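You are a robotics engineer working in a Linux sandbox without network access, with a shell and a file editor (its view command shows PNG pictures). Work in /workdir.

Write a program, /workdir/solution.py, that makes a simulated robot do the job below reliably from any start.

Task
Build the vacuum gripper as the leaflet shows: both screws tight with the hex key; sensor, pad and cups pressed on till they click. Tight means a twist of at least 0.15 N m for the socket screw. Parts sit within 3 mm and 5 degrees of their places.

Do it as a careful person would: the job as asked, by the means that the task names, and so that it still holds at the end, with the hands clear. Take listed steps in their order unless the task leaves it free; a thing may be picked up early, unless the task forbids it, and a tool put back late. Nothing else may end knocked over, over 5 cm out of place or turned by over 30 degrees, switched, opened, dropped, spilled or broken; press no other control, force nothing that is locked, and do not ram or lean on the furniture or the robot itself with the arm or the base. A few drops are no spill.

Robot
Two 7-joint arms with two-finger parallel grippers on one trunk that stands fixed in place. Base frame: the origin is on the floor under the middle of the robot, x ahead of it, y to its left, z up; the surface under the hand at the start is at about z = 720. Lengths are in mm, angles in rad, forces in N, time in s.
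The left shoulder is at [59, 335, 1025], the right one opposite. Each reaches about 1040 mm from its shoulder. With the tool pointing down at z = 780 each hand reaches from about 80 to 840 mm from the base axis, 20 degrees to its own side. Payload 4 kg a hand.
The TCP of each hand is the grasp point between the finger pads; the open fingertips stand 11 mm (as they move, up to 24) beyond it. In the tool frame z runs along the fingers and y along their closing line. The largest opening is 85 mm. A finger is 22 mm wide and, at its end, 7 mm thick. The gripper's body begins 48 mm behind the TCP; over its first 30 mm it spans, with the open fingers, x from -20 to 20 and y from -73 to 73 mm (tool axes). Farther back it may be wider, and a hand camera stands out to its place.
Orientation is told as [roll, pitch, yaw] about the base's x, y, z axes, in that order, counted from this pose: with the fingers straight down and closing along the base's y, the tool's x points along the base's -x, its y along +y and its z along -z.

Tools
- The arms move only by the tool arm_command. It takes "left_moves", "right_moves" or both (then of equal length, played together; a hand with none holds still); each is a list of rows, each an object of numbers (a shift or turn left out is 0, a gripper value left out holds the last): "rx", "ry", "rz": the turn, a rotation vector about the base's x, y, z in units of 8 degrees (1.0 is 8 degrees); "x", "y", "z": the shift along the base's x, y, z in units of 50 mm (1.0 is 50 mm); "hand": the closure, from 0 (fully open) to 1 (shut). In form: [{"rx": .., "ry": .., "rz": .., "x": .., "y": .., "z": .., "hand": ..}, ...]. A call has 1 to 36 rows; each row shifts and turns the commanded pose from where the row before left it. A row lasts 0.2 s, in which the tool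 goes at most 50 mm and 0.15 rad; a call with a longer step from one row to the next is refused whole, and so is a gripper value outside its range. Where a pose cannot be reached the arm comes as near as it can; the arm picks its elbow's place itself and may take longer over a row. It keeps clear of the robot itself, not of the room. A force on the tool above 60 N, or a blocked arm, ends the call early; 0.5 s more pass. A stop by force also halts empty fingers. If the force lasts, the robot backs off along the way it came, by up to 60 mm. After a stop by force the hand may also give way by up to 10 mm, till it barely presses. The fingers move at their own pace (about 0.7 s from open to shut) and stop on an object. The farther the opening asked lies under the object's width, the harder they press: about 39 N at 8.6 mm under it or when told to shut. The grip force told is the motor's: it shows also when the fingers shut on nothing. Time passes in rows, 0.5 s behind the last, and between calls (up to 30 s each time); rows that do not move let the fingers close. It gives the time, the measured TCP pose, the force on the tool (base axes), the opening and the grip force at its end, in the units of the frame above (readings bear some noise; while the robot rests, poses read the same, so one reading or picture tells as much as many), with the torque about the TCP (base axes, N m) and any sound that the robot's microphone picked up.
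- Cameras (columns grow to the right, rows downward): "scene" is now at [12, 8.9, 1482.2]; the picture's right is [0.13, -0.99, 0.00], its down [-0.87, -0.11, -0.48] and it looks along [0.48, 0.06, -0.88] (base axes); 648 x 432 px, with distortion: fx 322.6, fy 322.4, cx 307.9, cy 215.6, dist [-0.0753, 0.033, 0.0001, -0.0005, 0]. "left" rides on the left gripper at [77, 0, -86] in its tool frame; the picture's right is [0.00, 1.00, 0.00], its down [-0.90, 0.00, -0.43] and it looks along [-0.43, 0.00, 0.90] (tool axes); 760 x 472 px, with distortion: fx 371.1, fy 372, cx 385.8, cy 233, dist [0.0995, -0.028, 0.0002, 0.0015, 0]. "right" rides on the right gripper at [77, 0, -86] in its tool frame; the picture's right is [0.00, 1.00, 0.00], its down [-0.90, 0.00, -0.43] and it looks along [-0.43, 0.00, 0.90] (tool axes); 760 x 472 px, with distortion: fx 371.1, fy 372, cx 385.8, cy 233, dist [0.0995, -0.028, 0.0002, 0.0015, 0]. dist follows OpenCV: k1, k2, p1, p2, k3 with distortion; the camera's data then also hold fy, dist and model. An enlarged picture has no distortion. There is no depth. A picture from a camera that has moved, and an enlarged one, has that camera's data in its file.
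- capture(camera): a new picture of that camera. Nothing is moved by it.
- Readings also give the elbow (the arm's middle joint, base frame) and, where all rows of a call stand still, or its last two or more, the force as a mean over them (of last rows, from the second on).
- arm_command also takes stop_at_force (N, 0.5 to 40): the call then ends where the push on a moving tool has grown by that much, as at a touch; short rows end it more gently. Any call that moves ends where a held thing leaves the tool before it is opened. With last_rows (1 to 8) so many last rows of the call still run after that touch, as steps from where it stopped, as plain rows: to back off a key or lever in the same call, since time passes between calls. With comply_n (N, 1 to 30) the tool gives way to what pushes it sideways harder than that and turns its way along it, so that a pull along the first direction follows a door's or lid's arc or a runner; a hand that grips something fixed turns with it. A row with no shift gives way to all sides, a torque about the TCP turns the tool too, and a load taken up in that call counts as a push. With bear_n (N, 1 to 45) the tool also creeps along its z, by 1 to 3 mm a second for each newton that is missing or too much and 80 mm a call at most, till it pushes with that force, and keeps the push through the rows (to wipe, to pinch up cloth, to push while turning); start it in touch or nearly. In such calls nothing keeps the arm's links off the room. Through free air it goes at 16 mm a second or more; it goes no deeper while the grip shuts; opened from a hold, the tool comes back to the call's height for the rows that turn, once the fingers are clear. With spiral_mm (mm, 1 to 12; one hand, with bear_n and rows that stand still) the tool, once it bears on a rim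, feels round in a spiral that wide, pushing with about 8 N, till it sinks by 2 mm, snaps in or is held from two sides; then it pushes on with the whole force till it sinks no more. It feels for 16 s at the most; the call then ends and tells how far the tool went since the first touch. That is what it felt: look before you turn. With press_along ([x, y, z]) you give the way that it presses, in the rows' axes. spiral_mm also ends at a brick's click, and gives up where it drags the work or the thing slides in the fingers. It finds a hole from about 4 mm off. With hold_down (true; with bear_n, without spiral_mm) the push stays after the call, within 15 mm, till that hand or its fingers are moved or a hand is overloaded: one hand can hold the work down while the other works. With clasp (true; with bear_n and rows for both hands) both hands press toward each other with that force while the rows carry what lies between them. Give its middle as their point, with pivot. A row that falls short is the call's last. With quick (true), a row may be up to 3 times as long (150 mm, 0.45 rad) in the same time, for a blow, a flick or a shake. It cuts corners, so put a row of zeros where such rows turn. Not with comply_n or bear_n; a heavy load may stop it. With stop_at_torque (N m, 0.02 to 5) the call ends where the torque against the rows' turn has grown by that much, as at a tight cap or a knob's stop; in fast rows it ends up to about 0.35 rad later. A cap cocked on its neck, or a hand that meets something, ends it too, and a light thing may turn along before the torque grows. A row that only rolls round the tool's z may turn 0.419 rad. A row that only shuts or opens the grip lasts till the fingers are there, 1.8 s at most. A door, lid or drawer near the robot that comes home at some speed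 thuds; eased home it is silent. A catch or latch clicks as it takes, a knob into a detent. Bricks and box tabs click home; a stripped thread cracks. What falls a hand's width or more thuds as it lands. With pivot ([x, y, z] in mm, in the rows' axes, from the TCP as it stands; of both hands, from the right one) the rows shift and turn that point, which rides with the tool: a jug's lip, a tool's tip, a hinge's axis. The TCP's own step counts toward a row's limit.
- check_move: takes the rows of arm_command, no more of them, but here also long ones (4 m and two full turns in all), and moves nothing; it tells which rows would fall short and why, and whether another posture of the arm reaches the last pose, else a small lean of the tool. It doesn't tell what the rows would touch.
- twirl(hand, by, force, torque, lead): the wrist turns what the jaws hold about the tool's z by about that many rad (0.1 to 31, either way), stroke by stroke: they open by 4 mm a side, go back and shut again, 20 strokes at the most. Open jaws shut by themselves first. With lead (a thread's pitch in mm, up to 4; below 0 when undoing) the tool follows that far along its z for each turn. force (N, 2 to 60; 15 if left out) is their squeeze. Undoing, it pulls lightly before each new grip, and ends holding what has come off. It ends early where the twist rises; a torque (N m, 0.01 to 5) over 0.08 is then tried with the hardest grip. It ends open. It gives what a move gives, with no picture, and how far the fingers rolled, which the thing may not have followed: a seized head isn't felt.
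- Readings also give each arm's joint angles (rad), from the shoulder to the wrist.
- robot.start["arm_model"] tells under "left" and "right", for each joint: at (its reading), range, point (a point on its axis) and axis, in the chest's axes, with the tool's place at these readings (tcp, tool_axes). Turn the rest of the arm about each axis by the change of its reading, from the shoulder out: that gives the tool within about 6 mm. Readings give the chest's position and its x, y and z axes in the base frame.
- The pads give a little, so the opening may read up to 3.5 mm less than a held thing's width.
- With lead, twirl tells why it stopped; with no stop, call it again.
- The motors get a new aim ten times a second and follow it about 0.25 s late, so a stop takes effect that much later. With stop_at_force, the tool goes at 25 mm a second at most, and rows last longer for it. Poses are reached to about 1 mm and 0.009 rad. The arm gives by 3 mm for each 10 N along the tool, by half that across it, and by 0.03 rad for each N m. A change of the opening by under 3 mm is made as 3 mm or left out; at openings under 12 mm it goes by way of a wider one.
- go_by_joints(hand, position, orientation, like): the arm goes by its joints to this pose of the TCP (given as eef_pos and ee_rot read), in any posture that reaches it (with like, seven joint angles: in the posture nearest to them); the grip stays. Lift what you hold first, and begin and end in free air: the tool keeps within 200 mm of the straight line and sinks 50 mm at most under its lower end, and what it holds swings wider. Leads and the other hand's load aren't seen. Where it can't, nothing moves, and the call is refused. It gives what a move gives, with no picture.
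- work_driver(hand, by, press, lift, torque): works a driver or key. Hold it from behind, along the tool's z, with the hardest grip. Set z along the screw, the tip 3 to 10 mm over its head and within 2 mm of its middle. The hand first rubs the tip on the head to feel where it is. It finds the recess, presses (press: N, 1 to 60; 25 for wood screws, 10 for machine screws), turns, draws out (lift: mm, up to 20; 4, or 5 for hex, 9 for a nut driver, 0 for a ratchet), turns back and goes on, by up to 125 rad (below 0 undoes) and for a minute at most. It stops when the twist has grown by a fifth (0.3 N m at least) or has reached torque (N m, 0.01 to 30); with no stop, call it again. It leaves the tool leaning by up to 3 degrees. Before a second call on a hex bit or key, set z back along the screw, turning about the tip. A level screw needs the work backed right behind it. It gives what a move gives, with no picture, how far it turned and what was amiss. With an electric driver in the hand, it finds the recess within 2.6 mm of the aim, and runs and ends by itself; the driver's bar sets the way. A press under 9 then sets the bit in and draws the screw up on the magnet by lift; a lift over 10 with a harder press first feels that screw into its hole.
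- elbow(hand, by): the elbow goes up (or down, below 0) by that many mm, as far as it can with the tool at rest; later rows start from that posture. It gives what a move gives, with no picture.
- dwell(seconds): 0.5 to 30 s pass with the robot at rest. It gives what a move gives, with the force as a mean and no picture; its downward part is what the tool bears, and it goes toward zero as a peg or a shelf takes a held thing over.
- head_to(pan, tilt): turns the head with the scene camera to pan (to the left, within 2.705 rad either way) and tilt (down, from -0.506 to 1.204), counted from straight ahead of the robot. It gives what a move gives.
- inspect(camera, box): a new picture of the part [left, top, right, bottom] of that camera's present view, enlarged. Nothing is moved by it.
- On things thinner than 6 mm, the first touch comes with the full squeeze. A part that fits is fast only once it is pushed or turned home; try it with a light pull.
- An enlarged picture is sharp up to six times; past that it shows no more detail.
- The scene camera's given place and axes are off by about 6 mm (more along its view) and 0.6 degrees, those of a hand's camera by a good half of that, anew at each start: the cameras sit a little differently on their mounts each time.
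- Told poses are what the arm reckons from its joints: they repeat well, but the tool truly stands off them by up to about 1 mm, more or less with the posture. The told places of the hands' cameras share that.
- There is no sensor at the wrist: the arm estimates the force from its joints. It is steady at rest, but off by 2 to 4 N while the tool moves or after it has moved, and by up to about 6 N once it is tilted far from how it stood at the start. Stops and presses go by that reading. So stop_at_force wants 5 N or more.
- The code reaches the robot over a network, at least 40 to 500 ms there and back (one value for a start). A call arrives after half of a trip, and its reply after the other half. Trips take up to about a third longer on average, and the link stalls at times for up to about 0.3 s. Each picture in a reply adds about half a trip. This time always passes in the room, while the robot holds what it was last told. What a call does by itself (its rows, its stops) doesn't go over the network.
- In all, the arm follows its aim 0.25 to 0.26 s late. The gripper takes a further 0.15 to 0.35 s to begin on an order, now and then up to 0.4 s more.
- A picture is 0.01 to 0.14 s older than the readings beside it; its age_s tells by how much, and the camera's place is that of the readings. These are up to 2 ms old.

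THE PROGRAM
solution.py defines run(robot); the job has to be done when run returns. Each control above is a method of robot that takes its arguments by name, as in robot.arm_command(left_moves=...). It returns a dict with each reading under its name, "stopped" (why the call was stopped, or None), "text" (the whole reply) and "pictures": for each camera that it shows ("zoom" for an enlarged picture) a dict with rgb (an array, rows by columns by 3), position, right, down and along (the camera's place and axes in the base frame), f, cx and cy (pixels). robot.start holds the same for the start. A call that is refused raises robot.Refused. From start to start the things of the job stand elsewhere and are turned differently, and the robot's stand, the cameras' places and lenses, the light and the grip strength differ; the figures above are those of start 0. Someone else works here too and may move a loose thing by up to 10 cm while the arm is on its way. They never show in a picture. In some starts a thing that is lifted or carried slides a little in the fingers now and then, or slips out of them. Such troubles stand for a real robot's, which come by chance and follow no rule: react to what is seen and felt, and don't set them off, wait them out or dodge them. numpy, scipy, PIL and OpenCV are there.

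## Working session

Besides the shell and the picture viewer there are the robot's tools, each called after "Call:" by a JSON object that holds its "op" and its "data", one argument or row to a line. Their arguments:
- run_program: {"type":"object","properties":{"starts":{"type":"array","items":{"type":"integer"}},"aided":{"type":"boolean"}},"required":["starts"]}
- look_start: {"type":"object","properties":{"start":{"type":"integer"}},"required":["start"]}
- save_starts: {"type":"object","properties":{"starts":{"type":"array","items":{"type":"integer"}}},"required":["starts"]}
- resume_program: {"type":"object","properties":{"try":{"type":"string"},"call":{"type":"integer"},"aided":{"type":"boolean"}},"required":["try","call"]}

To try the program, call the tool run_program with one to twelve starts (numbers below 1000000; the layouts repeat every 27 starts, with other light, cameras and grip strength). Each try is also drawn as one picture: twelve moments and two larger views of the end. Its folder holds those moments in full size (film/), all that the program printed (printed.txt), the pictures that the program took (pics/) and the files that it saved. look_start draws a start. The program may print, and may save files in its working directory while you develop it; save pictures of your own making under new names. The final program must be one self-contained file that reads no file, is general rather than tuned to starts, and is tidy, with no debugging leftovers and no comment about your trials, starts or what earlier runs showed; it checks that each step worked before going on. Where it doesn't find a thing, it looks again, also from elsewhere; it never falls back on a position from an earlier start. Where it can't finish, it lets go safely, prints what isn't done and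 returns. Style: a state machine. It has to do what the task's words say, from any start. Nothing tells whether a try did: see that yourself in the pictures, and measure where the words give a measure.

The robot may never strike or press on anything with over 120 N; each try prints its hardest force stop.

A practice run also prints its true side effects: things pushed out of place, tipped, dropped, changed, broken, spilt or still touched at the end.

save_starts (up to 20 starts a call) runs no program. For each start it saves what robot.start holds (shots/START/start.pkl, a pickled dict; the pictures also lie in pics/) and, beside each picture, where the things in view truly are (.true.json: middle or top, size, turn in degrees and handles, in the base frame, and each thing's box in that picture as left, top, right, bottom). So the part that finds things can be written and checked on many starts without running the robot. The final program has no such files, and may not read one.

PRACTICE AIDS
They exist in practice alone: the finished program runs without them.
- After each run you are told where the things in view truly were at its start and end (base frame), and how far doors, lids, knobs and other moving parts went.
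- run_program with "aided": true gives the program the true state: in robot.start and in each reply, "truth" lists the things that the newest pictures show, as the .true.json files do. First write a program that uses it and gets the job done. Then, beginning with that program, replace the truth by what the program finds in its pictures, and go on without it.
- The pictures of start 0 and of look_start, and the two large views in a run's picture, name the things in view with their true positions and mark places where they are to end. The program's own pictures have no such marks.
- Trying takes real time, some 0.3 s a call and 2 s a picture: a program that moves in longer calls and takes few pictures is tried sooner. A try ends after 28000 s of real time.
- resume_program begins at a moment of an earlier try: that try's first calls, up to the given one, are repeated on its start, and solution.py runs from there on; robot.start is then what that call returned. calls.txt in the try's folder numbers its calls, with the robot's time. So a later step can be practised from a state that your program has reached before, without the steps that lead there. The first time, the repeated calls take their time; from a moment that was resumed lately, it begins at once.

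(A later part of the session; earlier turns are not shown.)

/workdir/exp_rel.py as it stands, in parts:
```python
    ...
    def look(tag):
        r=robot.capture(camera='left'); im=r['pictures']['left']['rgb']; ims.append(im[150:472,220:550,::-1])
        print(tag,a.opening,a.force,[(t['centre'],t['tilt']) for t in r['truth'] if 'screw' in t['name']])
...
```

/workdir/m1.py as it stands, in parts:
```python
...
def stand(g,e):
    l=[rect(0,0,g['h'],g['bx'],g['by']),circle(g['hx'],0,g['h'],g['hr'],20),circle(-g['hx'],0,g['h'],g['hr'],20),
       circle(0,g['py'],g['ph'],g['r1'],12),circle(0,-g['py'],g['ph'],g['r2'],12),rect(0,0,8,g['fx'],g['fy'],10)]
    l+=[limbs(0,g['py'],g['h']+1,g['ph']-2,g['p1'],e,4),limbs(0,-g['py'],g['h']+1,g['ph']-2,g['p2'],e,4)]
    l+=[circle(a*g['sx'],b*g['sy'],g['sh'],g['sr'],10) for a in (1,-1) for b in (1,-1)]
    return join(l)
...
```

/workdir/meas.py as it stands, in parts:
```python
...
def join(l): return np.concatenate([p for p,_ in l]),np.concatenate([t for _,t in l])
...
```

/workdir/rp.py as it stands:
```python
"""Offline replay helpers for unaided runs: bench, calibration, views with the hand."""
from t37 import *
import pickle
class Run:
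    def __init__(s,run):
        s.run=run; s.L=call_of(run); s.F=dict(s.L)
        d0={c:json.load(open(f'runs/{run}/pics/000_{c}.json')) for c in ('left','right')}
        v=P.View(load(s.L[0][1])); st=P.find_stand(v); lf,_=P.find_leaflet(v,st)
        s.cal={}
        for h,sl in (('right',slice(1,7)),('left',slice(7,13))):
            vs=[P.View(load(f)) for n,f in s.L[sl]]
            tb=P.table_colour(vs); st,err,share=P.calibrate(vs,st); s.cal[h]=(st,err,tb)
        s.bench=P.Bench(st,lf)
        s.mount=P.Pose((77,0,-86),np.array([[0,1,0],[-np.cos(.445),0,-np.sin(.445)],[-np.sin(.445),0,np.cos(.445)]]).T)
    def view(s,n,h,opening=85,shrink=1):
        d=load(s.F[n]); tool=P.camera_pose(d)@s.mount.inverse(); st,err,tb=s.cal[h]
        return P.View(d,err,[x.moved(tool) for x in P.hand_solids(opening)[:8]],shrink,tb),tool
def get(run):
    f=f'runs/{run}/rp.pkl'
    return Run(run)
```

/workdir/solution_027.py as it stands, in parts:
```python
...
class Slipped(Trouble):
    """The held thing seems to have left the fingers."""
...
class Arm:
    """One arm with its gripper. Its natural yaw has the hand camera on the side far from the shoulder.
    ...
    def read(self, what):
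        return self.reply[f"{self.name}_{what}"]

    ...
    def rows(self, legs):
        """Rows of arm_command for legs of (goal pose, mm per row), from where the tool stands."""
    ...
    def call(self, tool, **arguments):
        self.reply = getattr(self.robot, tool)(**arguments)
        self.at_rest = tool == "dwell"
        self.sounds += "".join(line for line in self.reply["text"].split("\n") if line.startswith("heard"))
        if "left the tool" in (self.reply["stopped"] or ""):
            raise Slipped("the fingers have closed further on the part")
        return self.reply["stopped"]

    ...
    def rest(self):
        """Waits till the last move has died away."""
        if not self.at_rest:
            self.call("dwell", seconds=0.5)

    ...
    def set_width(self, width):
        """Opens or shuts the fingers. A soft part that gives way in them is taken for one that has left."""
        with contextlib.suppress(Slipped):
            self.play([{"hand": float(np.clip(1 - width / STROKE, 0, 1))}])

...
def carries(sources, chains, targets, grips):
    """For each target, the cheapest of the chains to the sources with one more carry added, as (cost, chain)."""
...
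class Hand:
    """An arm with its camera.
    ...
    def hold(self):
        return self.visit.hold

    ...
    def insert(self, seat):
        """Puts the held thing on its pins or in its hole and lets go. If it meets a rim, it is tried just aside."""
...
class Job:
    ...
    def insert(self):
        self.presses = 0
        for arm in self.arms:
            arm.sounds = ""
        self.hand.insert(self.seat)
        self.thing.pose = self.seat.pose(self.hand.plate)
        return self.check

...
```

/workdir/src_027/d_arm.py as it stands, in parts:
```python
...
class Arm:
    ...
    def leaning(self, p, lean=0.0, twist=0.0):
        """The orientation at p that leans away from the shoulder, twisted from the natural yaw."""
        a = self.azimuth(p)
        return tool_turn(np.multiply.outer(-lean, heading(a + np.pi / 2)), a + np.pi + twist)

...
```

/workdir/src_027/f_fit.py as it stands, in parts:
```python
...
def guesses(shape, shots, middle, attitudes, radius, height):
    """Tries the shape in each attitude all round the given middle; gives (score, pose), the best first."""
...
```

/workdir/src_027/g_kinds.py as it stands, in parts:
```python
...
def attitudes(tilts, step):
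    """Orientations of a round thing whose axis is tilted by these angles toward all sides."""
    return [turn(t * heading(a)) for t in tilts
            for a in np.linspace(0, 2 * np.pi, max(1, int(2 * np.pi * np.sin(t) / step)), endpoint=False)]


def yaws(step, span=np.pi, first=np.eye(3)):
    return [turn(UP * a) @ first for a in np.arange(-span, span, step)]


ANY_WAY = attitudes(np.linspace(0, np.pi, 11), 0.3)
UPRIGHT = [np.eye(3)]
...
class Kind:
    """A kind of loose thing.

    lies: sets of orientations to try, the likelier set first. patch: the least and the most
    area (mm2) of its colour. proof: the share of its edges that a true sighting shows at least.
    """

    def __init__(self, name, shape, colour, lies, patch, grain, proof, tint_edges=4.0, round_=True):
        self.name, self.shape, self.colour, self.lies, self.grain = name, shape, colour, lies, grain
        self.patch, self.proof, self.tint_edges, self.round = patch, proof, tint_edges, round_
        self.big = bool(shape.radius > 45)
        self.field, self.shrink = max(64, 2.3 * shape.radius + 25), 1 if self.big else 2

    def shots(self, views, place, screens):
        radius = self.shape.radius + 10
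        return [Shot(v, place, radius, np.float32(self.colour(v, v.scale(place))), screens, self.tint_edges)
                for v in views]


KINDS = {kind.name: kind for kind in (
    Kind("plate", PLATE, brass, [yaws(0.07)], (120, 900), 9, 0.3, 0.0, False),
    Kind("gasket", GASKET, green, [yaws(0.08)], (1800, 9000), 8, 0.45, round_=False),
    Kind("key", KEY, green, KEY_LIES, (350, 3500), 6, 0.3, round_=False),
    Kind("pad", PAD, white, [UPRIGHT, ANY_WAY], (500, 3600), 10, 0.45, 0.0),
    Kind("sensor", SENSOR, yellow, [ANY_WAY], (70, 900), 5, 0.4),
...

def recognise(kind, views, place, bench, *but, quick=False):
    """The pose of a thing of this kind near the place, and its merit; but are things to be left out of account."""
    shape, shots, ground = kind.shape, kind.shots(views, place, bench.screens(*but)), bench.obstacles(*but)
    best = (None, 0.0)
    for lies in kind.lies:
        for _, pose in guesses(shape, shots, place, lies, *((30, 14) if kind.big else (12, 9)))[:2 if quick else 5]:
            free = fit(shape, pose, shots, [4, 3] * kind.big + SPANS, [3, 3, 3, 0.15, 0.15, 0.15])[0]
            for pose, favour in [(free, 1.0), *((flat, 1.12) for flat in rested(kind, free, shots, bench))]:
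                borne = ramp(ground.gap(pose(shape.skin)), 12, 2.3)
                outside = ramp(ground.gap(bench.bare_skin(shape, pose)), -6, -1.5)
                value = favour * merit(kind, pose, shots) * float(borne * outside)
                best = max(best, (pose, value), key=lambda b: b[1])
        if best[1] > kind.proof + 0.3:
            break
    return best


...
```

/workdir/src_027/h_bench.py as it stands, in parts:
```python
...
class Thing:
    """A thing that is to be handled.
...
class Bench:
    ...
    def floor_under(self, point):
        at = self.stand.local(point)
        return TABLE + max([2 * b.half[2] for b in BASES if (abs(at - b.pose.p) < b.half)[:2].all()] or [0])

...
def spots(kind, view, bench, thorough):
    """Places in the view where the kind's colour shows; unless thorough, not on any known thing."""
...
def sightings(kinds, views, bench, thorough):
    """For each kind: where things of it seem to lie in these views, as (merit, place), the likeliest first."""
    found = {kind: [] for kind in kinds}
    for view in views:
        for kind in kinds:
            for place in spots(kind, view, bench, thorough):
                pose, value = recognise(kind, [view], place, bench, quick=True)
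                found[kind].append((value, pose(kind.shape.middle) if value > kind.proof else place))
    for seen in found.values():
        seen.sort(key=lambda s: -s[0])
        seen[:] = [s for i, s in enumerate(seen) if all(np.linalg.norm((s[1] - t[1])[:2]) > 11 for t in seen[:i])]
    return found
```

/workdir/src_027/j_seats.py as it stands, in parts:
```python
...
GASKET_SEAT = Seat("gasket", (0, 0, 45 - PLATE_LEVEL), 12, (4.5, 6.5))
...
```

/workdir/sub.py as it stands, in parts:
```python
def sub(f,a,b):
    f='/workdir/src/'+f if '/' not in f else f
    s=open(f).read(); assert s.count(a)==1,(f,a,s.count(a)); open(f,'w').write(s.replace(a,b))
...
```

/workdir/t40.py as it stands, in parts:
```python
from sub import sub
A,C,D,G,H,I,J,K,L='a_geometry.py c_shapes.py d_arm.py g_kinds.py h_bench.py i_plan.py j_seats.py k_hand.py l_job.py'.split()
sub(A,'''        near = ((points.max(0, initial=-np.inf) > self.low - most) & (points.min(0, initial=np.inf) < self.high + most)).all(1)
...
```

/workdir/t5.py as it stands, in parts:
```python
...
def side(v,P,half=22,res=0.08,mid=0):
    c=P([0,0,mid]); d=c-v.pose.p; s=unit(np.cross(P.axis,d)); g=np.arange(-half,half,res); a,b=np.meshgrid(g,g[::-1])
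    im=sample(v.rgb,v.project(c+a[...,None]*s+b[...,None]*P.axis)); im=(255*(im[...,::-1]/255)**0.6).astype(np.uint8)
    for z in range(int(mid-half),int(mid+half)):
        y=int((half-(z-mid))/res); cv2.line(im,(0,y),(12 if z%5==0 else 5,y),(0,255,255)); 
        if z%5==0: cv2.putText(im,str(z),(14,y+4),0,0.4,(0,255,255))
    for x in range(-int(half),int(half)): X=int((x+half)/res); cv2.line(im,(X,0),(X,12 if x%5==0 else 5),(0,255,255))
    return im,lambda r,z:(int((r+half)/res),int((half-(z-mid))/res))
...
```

```bash
cd /workdir && python3 - <<'EOF'
from sub import *
sub('g_kinds.py','''ANY_WAY = attitudes(''','''def leaning(tilts, tilt_step, yaw_step):
    """For each tilt, the orientations of a flat thing that leans so much toward any side."""
    return [[lean @ yaw for lean in attitudes([tilt], tilt_step) for yaw in yaws(yaw_step)] for tilt in tilts]


ANY_WAY = attitudes(''')
sub('g_kinds.py','''    lies: sets of orientations to try, the likelier set first. patch: the least and the most
    area (mm2) of its colour. proof: the share of its edges that a true sighting shows at least.
    """

    def __init__(self, name, shape, colour, lies, patch, grain, proof, tint_edges=4.0, round_=True):
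        self.name, self.shape, self.colour, self.lies, self.grain = name, shape, colour, lies, grain
''','''    lies: sets of orientations to try, the likelier set first; leans: further sets for a thorough look.
    patch: the least and the most area (mm2) of its colour. grain: the size (mm) of specks that do not count.
    proof: the share of its edges that a true sighting shows at least.
    """

    def __init__(self, name, shape, colour, lies, patch, grain, proof, tint_edges=4.0, round_=True, leans=()):
        self.name, self.shape, self.colour, self.grain = name, shape, colour, grain
        self.lies, self.leans = lies, list(leans)
''')
sub('g_kinds.py','''(120, 900), 9, 0.3, 0.0, False),''','''(120, 900), 9, 0.3, 0.0, False, leaning([0.3, 0.6], 0.3, 0.1)),''')
sub('g_kinds.py','''(1800, 9000), 8, 0.45, round_=False),''','''(1800, 9000), 8, 0.45, 4.0, False, leaning([0.4, 0.8, 1.2], 0.4, 0.15)),''')
sub('g_kinds.py','''def recognise(kind, views, place, bench, *but, quick=False):''','''def raised(shape, lies, place, views, bench):
    """The place, moved toward the cameras if a thing that rests in one of these orientations has its middle higher."""
    least = -(np.array(lies)[:, 2] @ (shape.skin - shape.middle).T).min(1).max()
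    way = np.mean([view.pose.p for view in views], 0) - place
    return place + way / way[2] * max(bench.floor_under(place) + least - place[2], 0)


def recognise(kind, views, place, bench, *but, quick=False, thorough=True):''')
sub('g_kinds.py','''    for lies in kind.lies:
        for _, pose in guesses(shape, shots, place, lies, *((30, 14) if kind.big else (12, 9)))[:2 if quick else 5]:
''','''    for lies in kind.lies + kind.leans * thorough:
        middle = raised(shape, lies, place, views, bench)
        for _, pose in guesses(shape, shots, middle, lies, *((30, 14) if kind.big else (12, 9)))[:2 if quick else 5]:
''')
sub('h_bench.py','place, bench, quick=True)','place, bench, quick=True, thorough=thorough)')
EOF
awk 'length>120{print FILENAME": "FNR}' src/*.py
cat > t48.py <<'EOF'
from rp import *
import time
np.set_printoptions(precision=1,suppress=True)
R=get('027_start44498'); b=R.bench; st=R.cal['right'][0]; b.stand=st; pl=st+P.UP*P.PLATE_LEVEL
t=P.Thing(P.GASKET_SEAT.kind,P.GASKET_SEAT.pose(pl)); t.seat=P.GASKET_SEAT; b.things.append(t)
k=P.KINDS['plate']; print([len(l) for l in k.leans],[len(l) for l in P.KINDS['gasket'].leans])
def show(tag,pose,val,t0): print(tag,'%.2f'%val,pose and (pose(k.shape.middle),'tilt %.0f yaw %.0f'%(np.degrees(pose.tilt),np.degrees(pose.yaw))),'%.1fs'%(time.time()-t0),flush=True)
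V=[R.view(n,'right',27)[0] for n in (339,342,345)]
for place in ([634,-63,774],[620,-50,732]):
    t0=time.time(); show(('locate',place),*P.recognise(k,V[:2],np.array(place,float),b),t0)
for n in (348,354,357,360,363):
    v=R.view(n,'right',27)[0]
    for place in P.spots(k,v,b,True):
        t0=time.time(); show((n,place),*P.recognise(k,[v],place,b,quick=True),t0)
EOF
python3 t48.py
```

```text
[378, 693] [252, 462, 588]
('locate', [634, -63, 774]) 0.65 (array([634.5, -60.6, 774. ]), 'tilt 22 yaw -36') 10.8s
('locate', [620, -50, 732]) 0.65 (array([634.5, -60.6, 773.9]), 'tilt 22 yaw -36') 11.0s
(348, array([667.1,  44.5, 741. ])) 0.00 None 12.0s
(348, array([630.9, -49.4, 749. ])) 0.63 (array([633.9, -60.7, 774.1]), 'tilt 22 yaw -36') 5.1s
(354, array([666.3,  49.7, 741. ])) 0.00 None 10.7s
(354, array([639.5, -61.1, 741. ])) 0.32 (array([634.4, -60.3, 775.2]), 'tilt 26 yaw -35') 10.1s
(357, array([669. ,  53.1, 741. ])) 0.00 None 10.5s
(357, array([708.1, -68.9, 741. ])) 0.00 None 11.0s
(357, array([625.6, -75.8, 741. ])) 0.06 (array([635. , -63. , 774.4]), 'tilt 33 yaw -33') 10.3s
(357, array([604.4, -24.5, 749. ])) 0.14 (array([640.3, -50.4, 776. ]), 'tilt 16 yaw -41') 11.5s
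(360, array([670. ,  45.7, 741. ])) 0.02 (array([678.3,  16.5, 779.5]), 'tilt 31 yaw -57') 10.0s
(360, array([618.5, -52.3, 741. ])) 0.68 (array([634.9, -60.9, 774.7]), 'tilt 23 yaw -37') 10.2s
(363, array([670.1,  45.7, 741. ])) 0.00 None 10.1s
(363, array([618.5, -49.3, 741. ])) 0.66 (array([634.7, -60.7, 774.6]), 'tilt 22 yaw -36') 12.3s
```

```bash
cd /workdir && python3 - <<'EOF'
from sub import *
s=open('src/g_kinds.py').read().replace('def leaning(','def propped(').replace(' leaning([',' propped(['); open('src/g_kinds.py','w').write(s)
EOF
cat > stress.py <<'EOF'
"""Dev experiment: forced drops during carries."""
import random, dev, prog as P, numpy as np
def run(robot,budget,seed=0,stop=None,resume=None,span=(0.35,1.0)):
    rng=random.Random(seed+int(sum(robot.start['left_eef_pos'])*10)); used={}; lines=[]
    play,travel=P.Arm.play,P.Hand.travel; armed=[None]
    def tr(h,goal,width=None):
        job=dev.S.job; armed[0]=None
        if h.held:
            key=(h.held.kind.name,id(job.seat) if h.held.kind.name!='key' else 0)
            near=np.linalg.norm((goal.p-job.bench.stand.p)[:2])<120
            if near and used.get(key,0)<budget.get(key[0],0): armed[0]=(h,key)
        try: return travel(h,goal,width)
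        finally: armed[0]=None
    def pl(a,rows,**o):
        if armed[0] and armed[0][0].arm is a and 2<=len(rows)<=34 and not o:
            h,key=armed[0]; armed[0]=None; used[key]=used.get(key,0)+1
            k=max(1,round(len(rows)*rng.uniform(*span))); w=h.hold.width
            a.call('arm_command',**{a.name+'_moves':rows[:k]})
            a.set_width(w+5); a.rest(); dev.log('DROP',key[0],a.pose,f'row {k}/{len(rows)}')
            a.set_width(w-h.hold.squeeze)
            raise P.Slipped('forced drop of '+key[0])
        return play(a,rows,**o)
    P.Arm.play,P.Hand.travel=pl,tr
    install=dev.install
    def ins():
        install()
        def pr(*a): dev.log('PRINT',*a); lines.append(f'[{dev.S.n}] '+' '.join(map(str,a))[:110])
        P.print=pr
    dev.install=ins
    dev.run(robot,stop,resume)
    print('drops',sum(used.values()),'troubles',len(lines)-1-sum(used.values()),*lines[-1:])
EOF
cat > solution.py <<'EOF'
import sys
sys.path.insert(0,'/workdir')
import stress
def run(robot): stress.run(robot,dict(gasket=2,plate=2,screw=1,key=1,sensor=1,pad=1,spring=1,collar=1,cup=1))
EOF
touch KEEP; python3 -c "import stress"; (timeout 300 python3 -u mock.py 016_start3 260 3 0.05 2>&1 | tail -3)
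```

```text
[286 433s] pick: the spring is not seen where it was
[318 433s] pick: the fingers did not get the spring
[522 433s] The gripper is built.
```

Call:
{"op": "run_program", "data": {
  "starts": [2,3,5,6,7,9,10,14,17,19,21,24],
  "aided": true
}}

```text
start 2: the program ran to its end; ended at 4287 s after 2360 calls; force stops 0; side effects: none; picture: runs/028_start2/film.png
truly, at the start (base frame, mm): flange gasket middle [559.0, -189.0, 734.0], turned -90.0 degrees; gripper plate middle [605.0, -50.0, 748.0], turned 178.0 degrees; stem spring middle [714.0, 94.0, 728.0], turned 28.0 degrees; guide collar middle [398.0, 85.0, 725.0], turned -151.0 degrees; stem spring middle [464.0, 208.0, 728.0], turned 105.0 degrees; guide collar middle [661.0, -219.0, 731.0], turned 33.0 degrees; stem spring middle [829.0, 244.0, 728.0], turned 96.0 degrees; guide collar middle [698.0, 197.0, 731.0], turned 16.0 degrees; stem spring middle [442.0, -11.0, 728.0], turned 108.0 degrees; guide collar middle [466.0, 105.0, 725.0], turned -18.0 degrees; lifting pad middle [699.0, 421.0, 733.0], turned -137.0 degrees; cell sensor middle [674.0, 52.0, 728.0], turned 172.0 degrees; socket screw middle [660.0, -336.0, 725.0], turned 1.0 degrees; socket screw middle [652.0, -139.0, 731.0], turned 37.0 degrees; suction cup middle [514.0, 170.0, 735.0], turned -98.0 degrees; suction cup middle [505.0, 57.0, 729.0], turned 64.0 degrees
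truly, at the end (base frame, mm): flange gasket middle [595.0, 21.0, 767.0], turned -91.0 degrees; gripper plate middle [595.0, 18.0, 790.0], turned -90.0 degrees; stem spring middle [645.0, 70.0, 785.0], turned -43.0 degrees; guide collar middle [545.0, 70.0, 798.0], turned -160.0 degrees; stem spring middle [544.0, -31.0, 785.0], turned 180.0 degrees; guide collar middle [544.0, -30.0, 798.0], turned -161.0 degrees; stem spring middle [645.0, -30.0, 785.0], turned 75.0 degrees; guide collar middle [644.0, 70.0, 798.0], turned 38.0 degrees; stem spring middle [545.0, 70.0, 785.0], turned 148.0 degrees; guide collar middle [645.0, -30.0, 798.0], turned -27.0 degrees; lifting pad middle [595.0, 20.0, 803.0], turned 37.0 degrees; cell sensor middle [595.0, -33.0, 782.0], turned 135.0 degrees; socket screw middle [616.0, 20.0, 770.0], turned -177.0 degrees; socket screw middle [574.0, 20.0, 770.0], turned 68.0 degrees; suction cup middle [645.0, -30.0, 813.0], turned 124.0 degrees; suction cup middle [644.0, 70.0, 813.0], turned 31.0 degrees
calls 2360 sim 4287 real 6284 cpu 901 MB 328
drops 21 troubles 2 [2360] The gripper is built.

start 3: the program ran to its end; ended at 4835 s after 2447 calls; force stops 0; side effects: none; picture: runs/028_start3/film.png
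truly, at the start (base frame, mm): flange gasket middle [525.0, -280.0, 736.0], turned -90.0 degrees; gripper plate middle [625.0, -223.0, 750.0], turned 32.0 degrees; stem spring middle [582.0, 91.0, 734.0], turned -19.0 degrees; guide collar middle [712.0, 44.0, 728.0], turned -92.0 degrees; stem spring middle [568.0, 279.0, 728.0], turned -35.0 degrees; guide collar middle [641.0, 30.0, 729.0], turned -177.0 degrees; stem spring middle [506.0, -20.0, 728.0], turned -177.0 degrees; guide collar middle [493.0, -133.0, 725.0], turned -109.0 degrees; stem spring middle [549.0, 126.0, 734.0], turned 153.0 degrees; guide collar middle [587.0, 157.0, 731.0], turned -162.0 degrees; lifting pad middle [723.0, 210.0, 737.0], turned -88.0 degrees; cell sensor middle [484.0, 18.0, 728.0], turned -176.0 degrees; socket screw middle [654.0, -512.0, 725.0], turned -10.0 degrees; socket screw middle [489.0, -370.0, 725.0], turned 172.0 degrees; suction cup middle [373.0, 52.0, 729.0], turned -155.0 degrees; suction cup middle [529.0, 83.0, 735.0], turned 46.0 degrees
truly, at the end (base frame, mm): flange gasket middle [595.0, -80.0, 767.0], turned -89.0 degrees; gripper plate middle [595.0, -82.0, 790.0], turned -90.0 degrees; stem spring middle [546.0, -131.0, 785.0], turned -17.0 degrees; guide collar middle [645.0, -30.0, 798.0], turned -99.0 degrees; stem spring middle [545.0, -31.0, 785.0], turned -88.0 degrees; guide collar middle [765.0, 72.0, 729.0], turned 0.0 degrees; stem spring middle [645.0, -30.0, 785.0], turned -170.0 degrees; guide collar middle [646.0, -130.0, 798.0], turned 57.0 degrees; stem spring middle [646.0, -130.0, 785.0], turned -164.0 degrees; guide collar middle [545.0, -31.0, 798.0], turned 176.0 degrees; lifting pad middle [595.0, -80.0, 803.0],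 turned -139.0 degrees; cell sensor middle [596.0, -133.0, 782.0], turned 63.0 degrees; socket screw middle [574.0, -80.0, 770.0], turned 59.0 degrees; suction cup middle [373.0, 52.0, 729.0], turned -155.0 degrees; suction cup middle [529.0, 83.0, 735.0], turned 46.0 degrees; suction cup middle [713.0, -25.0, 729.0], turned -112.0 degrees
calls 2447 sim 4835 real 6517 cpu 815 MB 317
drops 16 troubles 3 [2447] Not done: collar at (-50, -50), cup at (50, 50), cup at (50, -50), cup at (-50, 50), cup at (-50, -50)

start 5: the program ran to its end; ended at 4233 s after 1885 calls; force stops 0; side effects: none; picture: runs/028_start5/film.png
truly, at the start (base frame, mm): flange gasket middle [517.0, -126.0, 736.0], turned -92.0 degrees; gripper plate middle [645.0, -43.0, 752.0], turned -121.0 degrees; stem spring middle [533.0, 145.0, 728.0], turned 9.0 degrees; guide collar middle [448.0, -7.0, 725.0], turned -122.0 degrees; stem spring middle [476.0, 416.0, 728.0], turned -63.0 degrees; guide collar middle [668.0, 411.0, 725.0], turned -109.0 degrees; stem spring middle [669.0, 458.0, 728.0], turned 146.0 degrees; guide collar middle [325.0, 183.0, 725.0], turned 147.0 degrees; stem spring middle [631.0, 301.0, 734.0], turned 81.0 degrees; guide collar middle [627.0, 463.0, 725.0], turned 112.0 degrees; lifting pad middle [546.0, 253.0, 739.0], turned 96.0 degrees; cell sensor middle [752.0, 309.0, 728.0], turned 123.0 degrees; socket screw middle [666.0, -290.0, 725.0], turned 138.0 degrees; socket screw middle [430.0, -146.0, 725.0], turned -57.0 degrees; suction cup middle [460.0, 312.0, 729.0], turned -101.0 degrees; suction cup middle [654.0, 158.0, 729.0], turned -169.0 degrees
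truly, at the end (base frame, mm): 
calls 1885 sim 4233 real 5708 cpu 747 MB 311
drops 12 troubles 3 [1885] Not done: spring at (-50, -50), collar at (50, 50), collar at (50, -50), collar at (-50, 50), collar at (-50,

start 6: the program ran to its end; ended at 3768 s after 2036 calls; force stops 0; side effects: none; picture: runs/028_start6/film.png
truly, at the start (base frame, mm): flange gasket middle [575.0, -330.0, 736.0], turned -90.0 degrees; gripper plate middle [690.0, -332.0, 755.0], turned -90.0 degrees; stem spring middle [810.0, 137.0, 728.0], turned -147.0 degrees; guide collar middle [525.0, -138.0, 725.0], turned 142.0 degrees; stem spring middle [472.0, 54.0, 728.0], turned 18.0 degrees; guide collar middle [601.0, -128.0, 733.0], turned 85.0 degrees; stem spring middle [702.0, 138.0, 734.0], turned 140.0 degrees; guide collar middle [399.0, 61.0, 725.0], turned 35.0 degrees; stem spring middle [696.0, 87.0, 734.0], turned -86.0 degrees; guide collar middle [463.0, -97.0, 725.0], turned -139.0 degrees; lifting pad middle [630.0, -15.0, 739.0], turned 24.0 degrees; cell sensor middle [585.0, -213.0, 728.0], turned 42.0 degrees; socket screw middle [679.0, -250.0, 725.0], turned -26.0 degrees; socket screw middle [505.0, -224.0, 725.0], turned 117.0 degrees; suction cup middle [732.0, -147.0, 729.0], turned -32.0 degrees; suction cup middle [435.0, 112.0, 729.0], turned -45.0 degrees
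truly, at the end (base frame, mm): flange gasket middle [645.0, -130.0, 767.0], turned -90.0 degrees; gripper plate middle [645.0, -132.0, 790.0], turned -91.0 degrees; stem spring middle [596.0, -80.0, 785.0], turned -112.0 degrees; guide collar middle [696.0, -81.0, 798.0], turned 134.0 degrees; stem spring middle [694.0, -181.0, 785.0], turned 9.0 degrees; guide collar middle [594.0, -180.0, 798.0], turned 179.0 degrees; stem spring middle [696.0, -81.0, 785.0], turned 98.0 degrees; guide collar middle [596.0, -80.0, 798.0], turned 26.0 degrees; stem spring middle [594.0, -179.0, 785.0], turned -34.0 degrees; guide collar middle [694.0, -181.0, 798.0], turned -140.0 degrees; lifting pad middle [645.0, -131.0, 803.0], turned 12.0 degrees; cell sensor middle [644.0, -184.0, 782.0], turned 125.0 degrees; socket screw middle [624.0, -130.0, 770.0], turned -92.0 degrees; socket screw middle [666.0, -130.0, 770.0], turned -82.0 degrees; suction cup middle [696.0, -81.0, 813.0], turned -38.0 degrees; suction cup middle [596.0, -80.0, 813.0], turned -116.0 degrees
calls 2036 sim 3768 real 5084 cpu 400 MB 308
drops 19 troubles 6 [2036] Not done: cup at (-50, -50)

start 7: the program ran to its end; ended at 3554 s after 1946 calls; force stops 0; side effects: none; picture: runs/028_start7/film.png
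truly, at the start (base frame, mm): flange gasket middle [544.0, -239.0, 736.0], turned -93.0 degrees; gripper plate middle [679.0, -345.0, 745.0], turned 119.0 degrees; stem spring middle [394.0, -106.0, 728.0], turned 137.0 degrees; guide collar middle [687.0, -78.0, 725.0], turned 150.0 degrees; stem spring middle [511.0, -14.0, 728.0], turned 162.0 degrees; guide collar middle [487.0, -150.0, 725.0], turned 30.0 degrees; stem spring middle [682.0, 0.0, 728.0], turned -78.0 degrees; guide collar middle [548.0, -51.0, 733.0], turned 94.0 degrees; stem spring middle [539.0, 134.0, 734.0], turned 122.0 degrees; guide collar middle [647.0, 215.0, 731.0], turned 35.0 degrees; lifting pad middle [799.0, 280.0, 733.0], turned -150.0 degrees; cell sensor middle [428.0, 34.0, 728.0], turned 125.0 degrees; socket screw middle [631.0, -127.0, 725.0], turned 14.0 degrees; socket screw middle [574.0, -108.0, 725.0], turned 81.0 degrees; suction cup middle [474.0, -46.0, 729.0], turned -1.0 degrees; suction cup middle [504.0, 27.0, 729.0], turned 149.0 degrees
truly, at the end (base frame, mm): flange gasket middle [594.0, -30.0, 767.0], turned -90.0 degrees; gripper plate middle [595.0, -31.0, 790.0], turned -91.0 degrees; stem spring middle [545.0, -79.0, 785.0], turned -148.0 degrees; stem spring middle [546.0, 21.0, 785.0], turned -102.0 degrees; guide collar middle [644.0, -81.0, 798.0], turned -57.0 degrees; stem spring middle [647.0, 19.0, 785.0], turned -103.0 degrees; guide collar middle [546.0, 21.0, 798.0], turned 42.0 degrees; stem spring middle [644.0, -80.0, 785.0], turned 80.0 degrees; guide collar middle [545.0, -79.0, 798.0], turned -121.0 degrees; lifting pad middle [595.0, -30.0, 803.0], turned -38.0 degrees; cell sensor middle [594.0, -83.0, 782.0], turned 6.0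 degrees; socket screw middle [616.0, -30.0, 770.0], turned -173.0 degrees; socket screw middle [574.0, -30.0, 770.0], turned -11.0 degrees; suction cup middle [544.0, -79.0, 813.0], turned -133.0 degrees; suction cup middle [644.0, -80.0, 813.0], turned 124.0 degrees; suction cup middle [646.0, 20.0, 813.0], turned 90.0 degrees
calls 1946 sim 3554 real 5058 cpu 518 MB 329
drops 20 troubles 2 [1946] The gripper is built.

start 9: the program ran to its end; ended at 6404 s after 3260 calls; force stops 0; side effects: none; picture: runs/028_start9/film.png
truly, at the start (base frame, mm): flange gasket middle [572.0, -228.0, 736.0], turned -95.0 degrees; gripper plate middle [700.0, -145.0, 748.0], turned 179.0 degrees; stem spring middle [694.0, 18.0, 736.0], turned 105.0 degrees; guide collar middle [565.0, -19.0, 725.0], turned -7.0 degrees; stem spring middle [535.0, 32.0, 728.0], turned 128.0 degrees; guide collar middle [558.0, -127.0, 725.0], turned 83.0 degrees; stem spring middle [450.0, 325.0, 728.0], turned 89.0 degrees; guide collar middle [746.0, 86.0, 731.0], turned 112.0 degrees; stem spring middle [706.0, 181.0, 734.0], turned 29.0 degrees; guide collar middle [642.0, 185.0, 731.0], turned 141.0 degrees; lifting pad middle [641.0, 360.0, 733.0], turned -65.0 degrees; cell sensor middle [637.0, 121.0, 734.0], turned -21.0 degrees; socket screw middle [608.0, -191.0, 731.0], turned -109.0 degrees; socket screw middle [567.0, -379.0, 725.0], turned -109.0 degrees; suction cup middle [596.0, -66.0, 737.0], turned -103.0 degrees; suction cup middle [810.0, 252.0, 729.0], turned -80.0 degrees
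truly, at the end (base frame, mm): flange gasket middle [645.0, -30.0, 767.0], turned -90.0 degrees; gripper plate middle [645.0, -32.0, 790.0], turned -90.0 degrees; stem spring middle [695.0, 19.0, 785.0], turned 101.0 degrees; guide collar middle [595.0, 20.0, 798.0], turned 15.0 degrees; stem spring middle [594.0, 20.0, 785.0], turned 173.0 degrees; guide collar middle [595.0, -80.0, 798.0], turned 69.0 degrees; stem spring middle [595.0, -80.0, 785.0], turned -59.0 degrees; guide collar middle [695.0, 20.0, 798.0], turned -10.0 degrees; stem spring middle [695.0, -80.0, 785.0], turned -22.0 degrees; guide collar middle [695.0, -80.0, 798.0], turned 116.0 degrees; lifting pad middle [645.0, -30.0, 803.0], turned 74.0 degrees; cell sensor middle [645.0, -83.0, 782.0], turned 104.0 degrees; socket screw middle [666.0, -30.0, 770.0], turned -105.0 degrees; socket screw middle [624.0, -30.0, 770.0], turned -64.0 degrees; suction cup middle [595.0, 20.0, 813.0], turned -23.0 degrees; suction cup middle [595.0, -80.0, 813.0], turned -180.0 degrees
calls 3260 sim 6404 real 9689 cpu 2099 MB 342
drops 21 troubles 6 [3260] The gripper is built.

start 10: the program ran to its end; ended at 3509 s after 1969 calls; force stops 0; side effects: none; picture: runs/028_start10/film.png
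truly, at the start (base frame, mm): flange gasket middle [525.0, -180.0, 736.0], turned -90.0 degrees; gripper plate middle [646.0, -265.0, 746.0], turned -86.0 degrees; stem spring middle [734.0, 298.0, 728.0], turned -80.0 degrees; guide collar middle [549.0, 282.0, 731.0], turned 15.0 degrees; stem spring middle [823.0, 211.0, 728.0], turned 39.0 degrees; guide collar middle [697.0, 109.0, 725.0], turned 118.0 degrees; stem spring middle [521.0, -57.0, 728.0], turned 11.0 degrees; guide collar middle [497.0, 0.0, 725.0], turned 166.0 degrees; stem spring middle [583.0, -135.0, 734.0], turned -65.0 degrees; guide collar middle [489.0, 81.0, 725.0], turned -7.0 degrees; lifting pad middle [659.0, 430.0, 733.0], turned 1.0 degrees; cell sensor middle [693.0, 42.0, 728.0], turned 69.0 degrees; socket screw middle [587.0, -32.0, 733.0], turned 135.0 degrees; socket screw middle [497.0, -244.0, 731.0], turned -129.0 degrees; suction cup middle [433.0, 251.0, 729.0], turned -10.0 degrees; suction cup middle [505.0, 28.0, 729.0], turned 62.0 degrees
truly, at the end (base frame, mm): flange gasket middle [595.0, 19.0, 767.0], turned -90.0 degrees; gripper plate middle [595.0, 18.0, 790.0], turned -91.0 degrees; stem spring middle [620.0, -3.0, 735.0], turned -99.0 degrees; guide collar middle [549.0, 282.0, 731.0], turned 15.0 degrees; stem spring middle [645.0, 69.0, 785.0], turned 35.0 degrees; guide collar middle [697.0, 109.0, 725.0], turned 118.0 degrees; stem spring middle [645.0, -30.0, 785.0], turned 43.0 degrees; guide collar middle [497.0, 0.0, 725.0], turned 166.0 degrees; stem spring middle [546.0, 70.0, 785.0], turned 164.0 degrees; guide collar middle [489.0, 81.0, 725.0], turned -7.0 degrees; lifting pad middle [595.0, 20.0, 803.0], turned -38.0 degrees; cell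 sensor middle [595.0, -33.0, 782.0], turned -28.0 degrees; socket screw middle [574.0, 20.0, 770.0], turned -158.0 degrees; suction cup middle [433.0, 251.0, 729.0], turned -10.0 degrees; suction cup middle [406.0, 38.0, 729.0], turned 67.0 degrees; suction cup middle [466.0, 230.0, 729.0], turned -61.0 degrees
calls 1969 sim 3509 real 5285 cpu 763 MB 272
drops 12 troubles 7 [1969] Not done: spring at (-50, -50), collar at (50, 50), collar at (50, -50), collar at (-50, 50), collar at (-50,

start 14: the program ran to its end; ended at 3873 s after 2252 calls; force stops 0; side effects: none; picture: runs/028_start14/film.png
truly, at the start (base frame, mm): flange gasket middle [656.0, -227.0, 736.0], turned -78.0 degrees; gripper plate middle [482.0, -80.0, 745.0], turned -108.0 degrees; stem spring middle [479.0, 342.0, 728.0], turned -132.0 degrees; guide collar middle [386.0, 211.0, 725.0], turned -121.0 degrees; stem spring middle [546.0, 177.0, 734.0], turned -28.0 degrees; guide collar middle [724.0, 93.0, 725.0], turned 177.0 degrees; stem spring middle [683.0, 1.0, 728.0], turned 44.0 degrees; guide collar middle [680.0, -48.0, 725.0], turned -67.0 degrees; stem spring middle [574.0, 332.0, 728.0], turned -74.0 degrees; guide collar middle [790.0, 164.0, 725.0], turned -16.0 degrees; lifting pad middle [565.0, 58.0, 733.0], turned -178.0 degrees; cell sensor middle [475.0, 165.0, 730.0], turned 161.0 degrees; socket screw middle [700.0, -356.0, 725.0], turned -31.0 degrees; socket screw middle [480.0, -219.0, 728.0], turned -30.0 degrees; suction cup middle [723.0, -19.0, 729.0], turned 172.0 degrees; suction cup middle [411.0, 77.0, 729.0], turned -81.0 degrees
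truly, at the end (base frame, mm): flange gasket middle [596.0, -29.0, 767.0], turned -90.0 degrees; gripper plate middle [595.0, -32.0, 790.0], turned -89.0 degrees; stem spring middle [545.0, 19.0, 785.0], turned 39.0 degrees; guide collar middle [646.0, -80.0, 798.0], turned -70.0 degrees; stem spring middle [546.0, -81.0, 785.0], turned 171.0 degrees; guide collar middle [645.0, 20.0, 798.0], turned 163.0 degrees; stem spring middle [645.0, 20.0, 785.0], turned 107.0 degrees; guide collar middle [546.0, -80.0, 798.0], turned 164.0 degrees; stem spring middle [646.0, -80.0, 785.0], turned -155.0 degrees; guide collar middle [544.0, 19.0, 798.0], turned -1.0 degrees; lifting pad middle [595.0, -30.0, 803.0], turned 95.0 degrees; cell sensor middle [596.0, -83.0, 782.0], turned 111.0 degrees; socket screw middle [574.0, -30.0, 770.0], turned -127.0 degrees; suction cup middle [645.0, 20.0, 813.0], turned -175.0 degrees; suction cup middle [546.0, -81.0, 813.0], turned -130.0 degrees; suction cup middle [545.0, 19.0, 813.0], turned 157.0 degrees
calls 2252 sim 3873 real 5561 cpu 527 MB 334
drops 21 troubles 6 [2252] The gripper is built.

start 17: the program ran to its end; ended at 3546 s after 1607 calls; force stops 0; side effects: none; picture: runs/028_start17/film.png
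truly, at the start (base frame, mm): flange gasket middle [575.0, -230.0, 736.0], turned -90.0 degrees; gripper plate middle [694.0, -253.0, 754.0], turned 71.0 degrees; stem spring middle [764.0, -13.0, 728.0], turned -63.0 degrees; guide collar middle [607.0, 248.0, 731.0], turned 96.0 degrees; stem spring middle [780.0, 237.0, 728.0], turned -145.0 degrees; guide collar middle [588.0, -45.0, 729.0], turned -52.0 degrees; stem spring middle [685.0, 150.0, 734.0], turned 140.0 degrees; guide collar middle [733.0, 66.0, 725.0], turned -164.0 degrees; stem spring middle [437.0, 115.0, 728.0], turned -65.0 degrees; guide collar middle [431.0, 212.0, 725.0], turned -61.0 degrees; lifting pad middle [633.0, 350.0, 733.0], turned 62.0 degrees; cell sensor middle [645.0, 46.0, 728.0], turned 53.0 degrees; socket screw middle [707.0, -441.0, 725.0], turned 155.0 degrees; socket screw middle [587.0, -322.0, 725.0], turned 106.0 degrees; suction cup middle [751.0, 106.0, 735.0], turned -136.0 degrees; suction cup middle [532.0, -22.0, 729.0], turned -168.0 degrees
truly, at the end (base frame, mm): 
calls 1607 sim 3546 real 5083 cpu 692 MB 316
drops 15 troubles 18 [1607] Not done: collar at (-50, -50), cup at (50, 50), cup at (50, -50), cup at (-50, 50), cup at (-50, -50)

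start 19: the program ran to its end; ended at 2864 s after 1305 calls; force stops 0; side effects: none; picture: runs/028_start19/film.png
truly, at the start (base frame, mm): flange gasket middle [657.0, -283.0, 734.0], turned -89.0 degrees; gripper plate middle [751.0, -169.0, 748.0], turned 12.0 degrees; stem spring middle [795.0, 288.0, 728.0], turned -63.0 degrees; guide collar middle [646.0, -73.0, 733.0], turned 7.0 degrees; stem spring middle [458.0, 115.0, 728.0], turned 148.0 degrees; guide collar middle [856.0, 269.0, 725.0], turned -101.0 degrees; stem spring middle [592.0, 78.0, 734.0], turned 66.0 degrees; guide collar middle [771.0, 146.0, 731.0], turned -23.0 degrees; stem spring middle [661.0, 285.0, 728.0], turned -101.0 degrees; guide collar middle [513.0, 153.0, 725.0], turned -8.0 degrees; lifting pad middle [692.0, 45.0, 739.0], turned -142.0 degrees; cell sensor middle [558.0, -172.0, 728.0], turned -2.0 degrees; socket screw middle [576.0, -449.0, 725.0], turned 99.0 degrees; socket screw middle [598.0, -216.0, 731.0], turned 166.0 degrees; suction cup middle [824.0, 85.0, 729.0], turned -53.0 degrees; suction cup middle [546.0, 114.0, 729.0], turned -87.0 degrees
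truly, at the end (base frame, mm): flange gasket middle [734.0, -98.0, 758.0], turned -123.0 degrees; gripper plate middle [751.0, -169.0, 748.0], turned 12.0 degrees; stem spring middle [795.0, 288.0, 728.0], turned -63.0 degrees; guide collar middle [646.0, -73.0, 733.0], turned 7.0 degrees; stem spring middle [458.0, 115.0, 728.0], turned 148.0 degrees; guide collar middle [856.0, 269.0, 725.0], turned -101.0 degrees; stem spring middle [592.0, 78.0, 734.0], turned 66.0 degrees; guide collar middle [771.0, 146.0, 731.0], turned -23.0 degrees; stem spring middle [661.0, 285.0, 728.0], turned -101.0 degrees; guide collar middle [513.0, 153.0, 725.0], turned -8.0 degrees; lifting pad middle [692.0, 45.0, 739.0], turned -142.0 degrees; cell sensor middle [558.0, -172.0, 728.0], turned -2.0 degrees; socket screw middle [576.0, -449.0, 725.0], turned 99.0 degrees; socket screw middle [598.0, -216.0, 731.0], turned 166.0 degrees; suction cup middle [824.0, 85.0, 729.0], turned -53.0 degrees; suction cup middle [546.0, 114.0, 729.0], turned -87.0 degrees
calls 1305 sim 2864 real 4815 cpu 1158 MB 320
drops 2 troubles 1 [1305] Not done: gasket, plate, screw at (21, 0), screw at (-21, 0), sensor at (0, -53), pad, spring at (50, 50), spr

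start 21: the program ran to its end; ended at 3960 s after 2291 calls; force stops 0; side effects: none; picture: runs/028_start21/film.png
truly, at the start (base frame, mm): flange gasket middle [567.0, -329.0, 736.0], turned -87.0 degrees; gripper plate middle [689.0, -402.0, 750.0], turned 108.0 degrees; stem spring middle [600.0, 16.0, 734.0], turned 54.0 degrees; guide collar middle [752.0, 125.0, 731.0], turned 72.0 degrees; stem spring middle [753.0, 7.0, 734.0], turned 164.0 degrees; guide collar middle [747.0, -201.0, 725.0], turned -157.0 degrees; stem spring middle [649.0, 92.0, 734.0], turned -79.0 degrees; guide collar middle [693.0, 82.0, 731.0], turned 164.0 degrees; stem spring middle [689.0, 238.0, 728.0], turned -76.0 degrees; guide collar middle [432.0, 58.0, 725.0], turned 85.0 degrees; lifting pad middle [576.0, -173.0, 733.0], turned -48.0 degrees; cell sensor middle [516.0, 167.0, 728.0], turned 82.0 degrees; socket screw middle [586.0, -393.0, 731.0], turned -34.0 degrees; socket screw middle [559.0, -519.0, 725.0], turned -35.0 degrees; suction cup middle [712.0, -136.0, 729.0], turned -112.0 degrees; suction cup middle [462.0, -90.0, 729.0], turned 36.0 degrees
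truly, at the end (base frame, mm): gripper plate middle [645.0, -132.0, 790.0], turned -90.0 degrees; stem spring middle [695.0, -180.0, 785.0], turned 137.0 degrees; guide collar middle [695.0, -181.0, 798.0], turned 17.0 degrees; stem spring middle [694.0, -81.0, 785.0], turned 154.0 degrees; guide collar middle [694.0, -80.0, 798.0], turned -136.0 degrees; stem spring middle [595.0, -81.0, 785.0], turned -91.0 degrees; guide collar middle [594.0, -181.0, 798.0], turned -159.0 degrees; stem spring middle [595.0, -180.0, 785.0], turned -99.0 degrees; guide collar middle [594.0, -81.0, 798.0], turned 23.0 degrees; lifting pad middle [645.0, -131.0, 803.0], turned -131.0 degrees; cell sensor middle [645.0, -184.0, 782.0], turned -170.0 degrees; suction cup middle [695.0, -180.0, 813.0], turned -114.0 degrees; suction cup middle [594.0, -81.0, 813.0], turned 5.0 degrees; suction cup middle [771.0, -113.0, 729.0], turned -119.0 degrees; suction cup middle [694.0, -80.0, 813.0], turned -6.0 degrees; t-handle hex key middle [623.0, -548.0, 777.0], turned 0.0 degrees
calls 2291 sim 3960 real 5551 cpu 538 MB 293
drops 20 troubles 6 [2291] Not done: cup at (-50, -50)

start 24: the program ran to its end; ended at 2165 s after 1226 calls; force stops 0; side effects: none; picture: runs/028_start24/film.png
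truly, at the start (base frame, mm): flange gasket middle [525.0, -180.0, 736.0], turned -90.0 degrees; gripper plate middle [638.0, -212.0, 753.0], turned 178.0 degrees; stem spring middle [640.0, 393.0, 728.0], turned 51.0 degrees; guide collar middle [679.0, 130.0, 729.0], turned 28.0 degrees; stem spring middle [692.0, 72.0, 728.0], turned -134.0 degrees; guide collar middle [683.0, -57.0, 725.0], turned -177.0 degrees; stem spring middle [511.0, -38.0, 728.0], turned 165.0 degrees; guide collar middle [642.0, 42.0, 733.0], turned 131.0 degrees; stem spring middle [684.0, 19.0, 728.0], turned 75.0 degrees; guide collar middle [387.0, 223.0, 725.0], turned -115.0 degrees; lifting pad middle [400.0, 387.0, 733.0], turned -143.0 degrees; cell sensor middle [606.0, 238.0, 734.0], turned -62.0 degrees; socket screw middle [620.0, -85.0, 725.0], turned 160.0 degrees; socket screw middle [524.0, -288.0, 725.0], turned -49.0 degrees; suction cup middle [739.0, 199.0, 729.0], turned 168.0 degrees; suction cup middle [375.0, 85.0, 729.0], turned 90.0 degrees
truly, at the end (base frame, mm): flange gasket middle [595.0, 20.0, 767.0], turned -90.0 degrees; gripper plate middle [595.0, 19.0, 790.0], turned -90.0 degrees; stem spring middle [640.0, 393.0, 728.0], turned 51.0 degrees; guide collar middle [679.0, 130.0, 729.0], turned 28.0 degrees; guide collar middle [705.0, -51.0, 725.0], turned -160.0 degrees; stem spring middle [511.0, -38.0, 728.0], turned 165.0 degrees; guide collar middle [405.0, -81.0, 725.0], turned 100.0 degrees; stem spring middle [684.0, 19.0, 728.0], turned 75.0 degrees; guide collar middle [387.0, 223.0, 725.0], turned -115.0 degrees; lifting pad middle [400.0, 387.0, 733.0], turned -143.0 degrees; cell sensor middle [606.0, 238.0, 734.0], turned -62.0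 degrees; socket screw middle [663.0, -63.0, 725.0], turned 129.0 degrees; suction cup middle [739.0, 199.0, 729.0], turned 168.0 degrees; suction cup middle [375.0, 85.0, 729.0], turned 90.0 degrees; suction cup middle [706.0, 383.0, 729.0], turned -150.0 degrees; suction cup middle [360.0, 180.0, 729.0], turned -170.0 degrees
calls 1226 sim 2165 real 3476 cpu 581 MB 260
drops 5 troubles 2 [1226] Not done: screw at (-21, 0), sensor at (0, -53), pad, spring at (50, 50), spring at (50, -50), spring at (-50,
```

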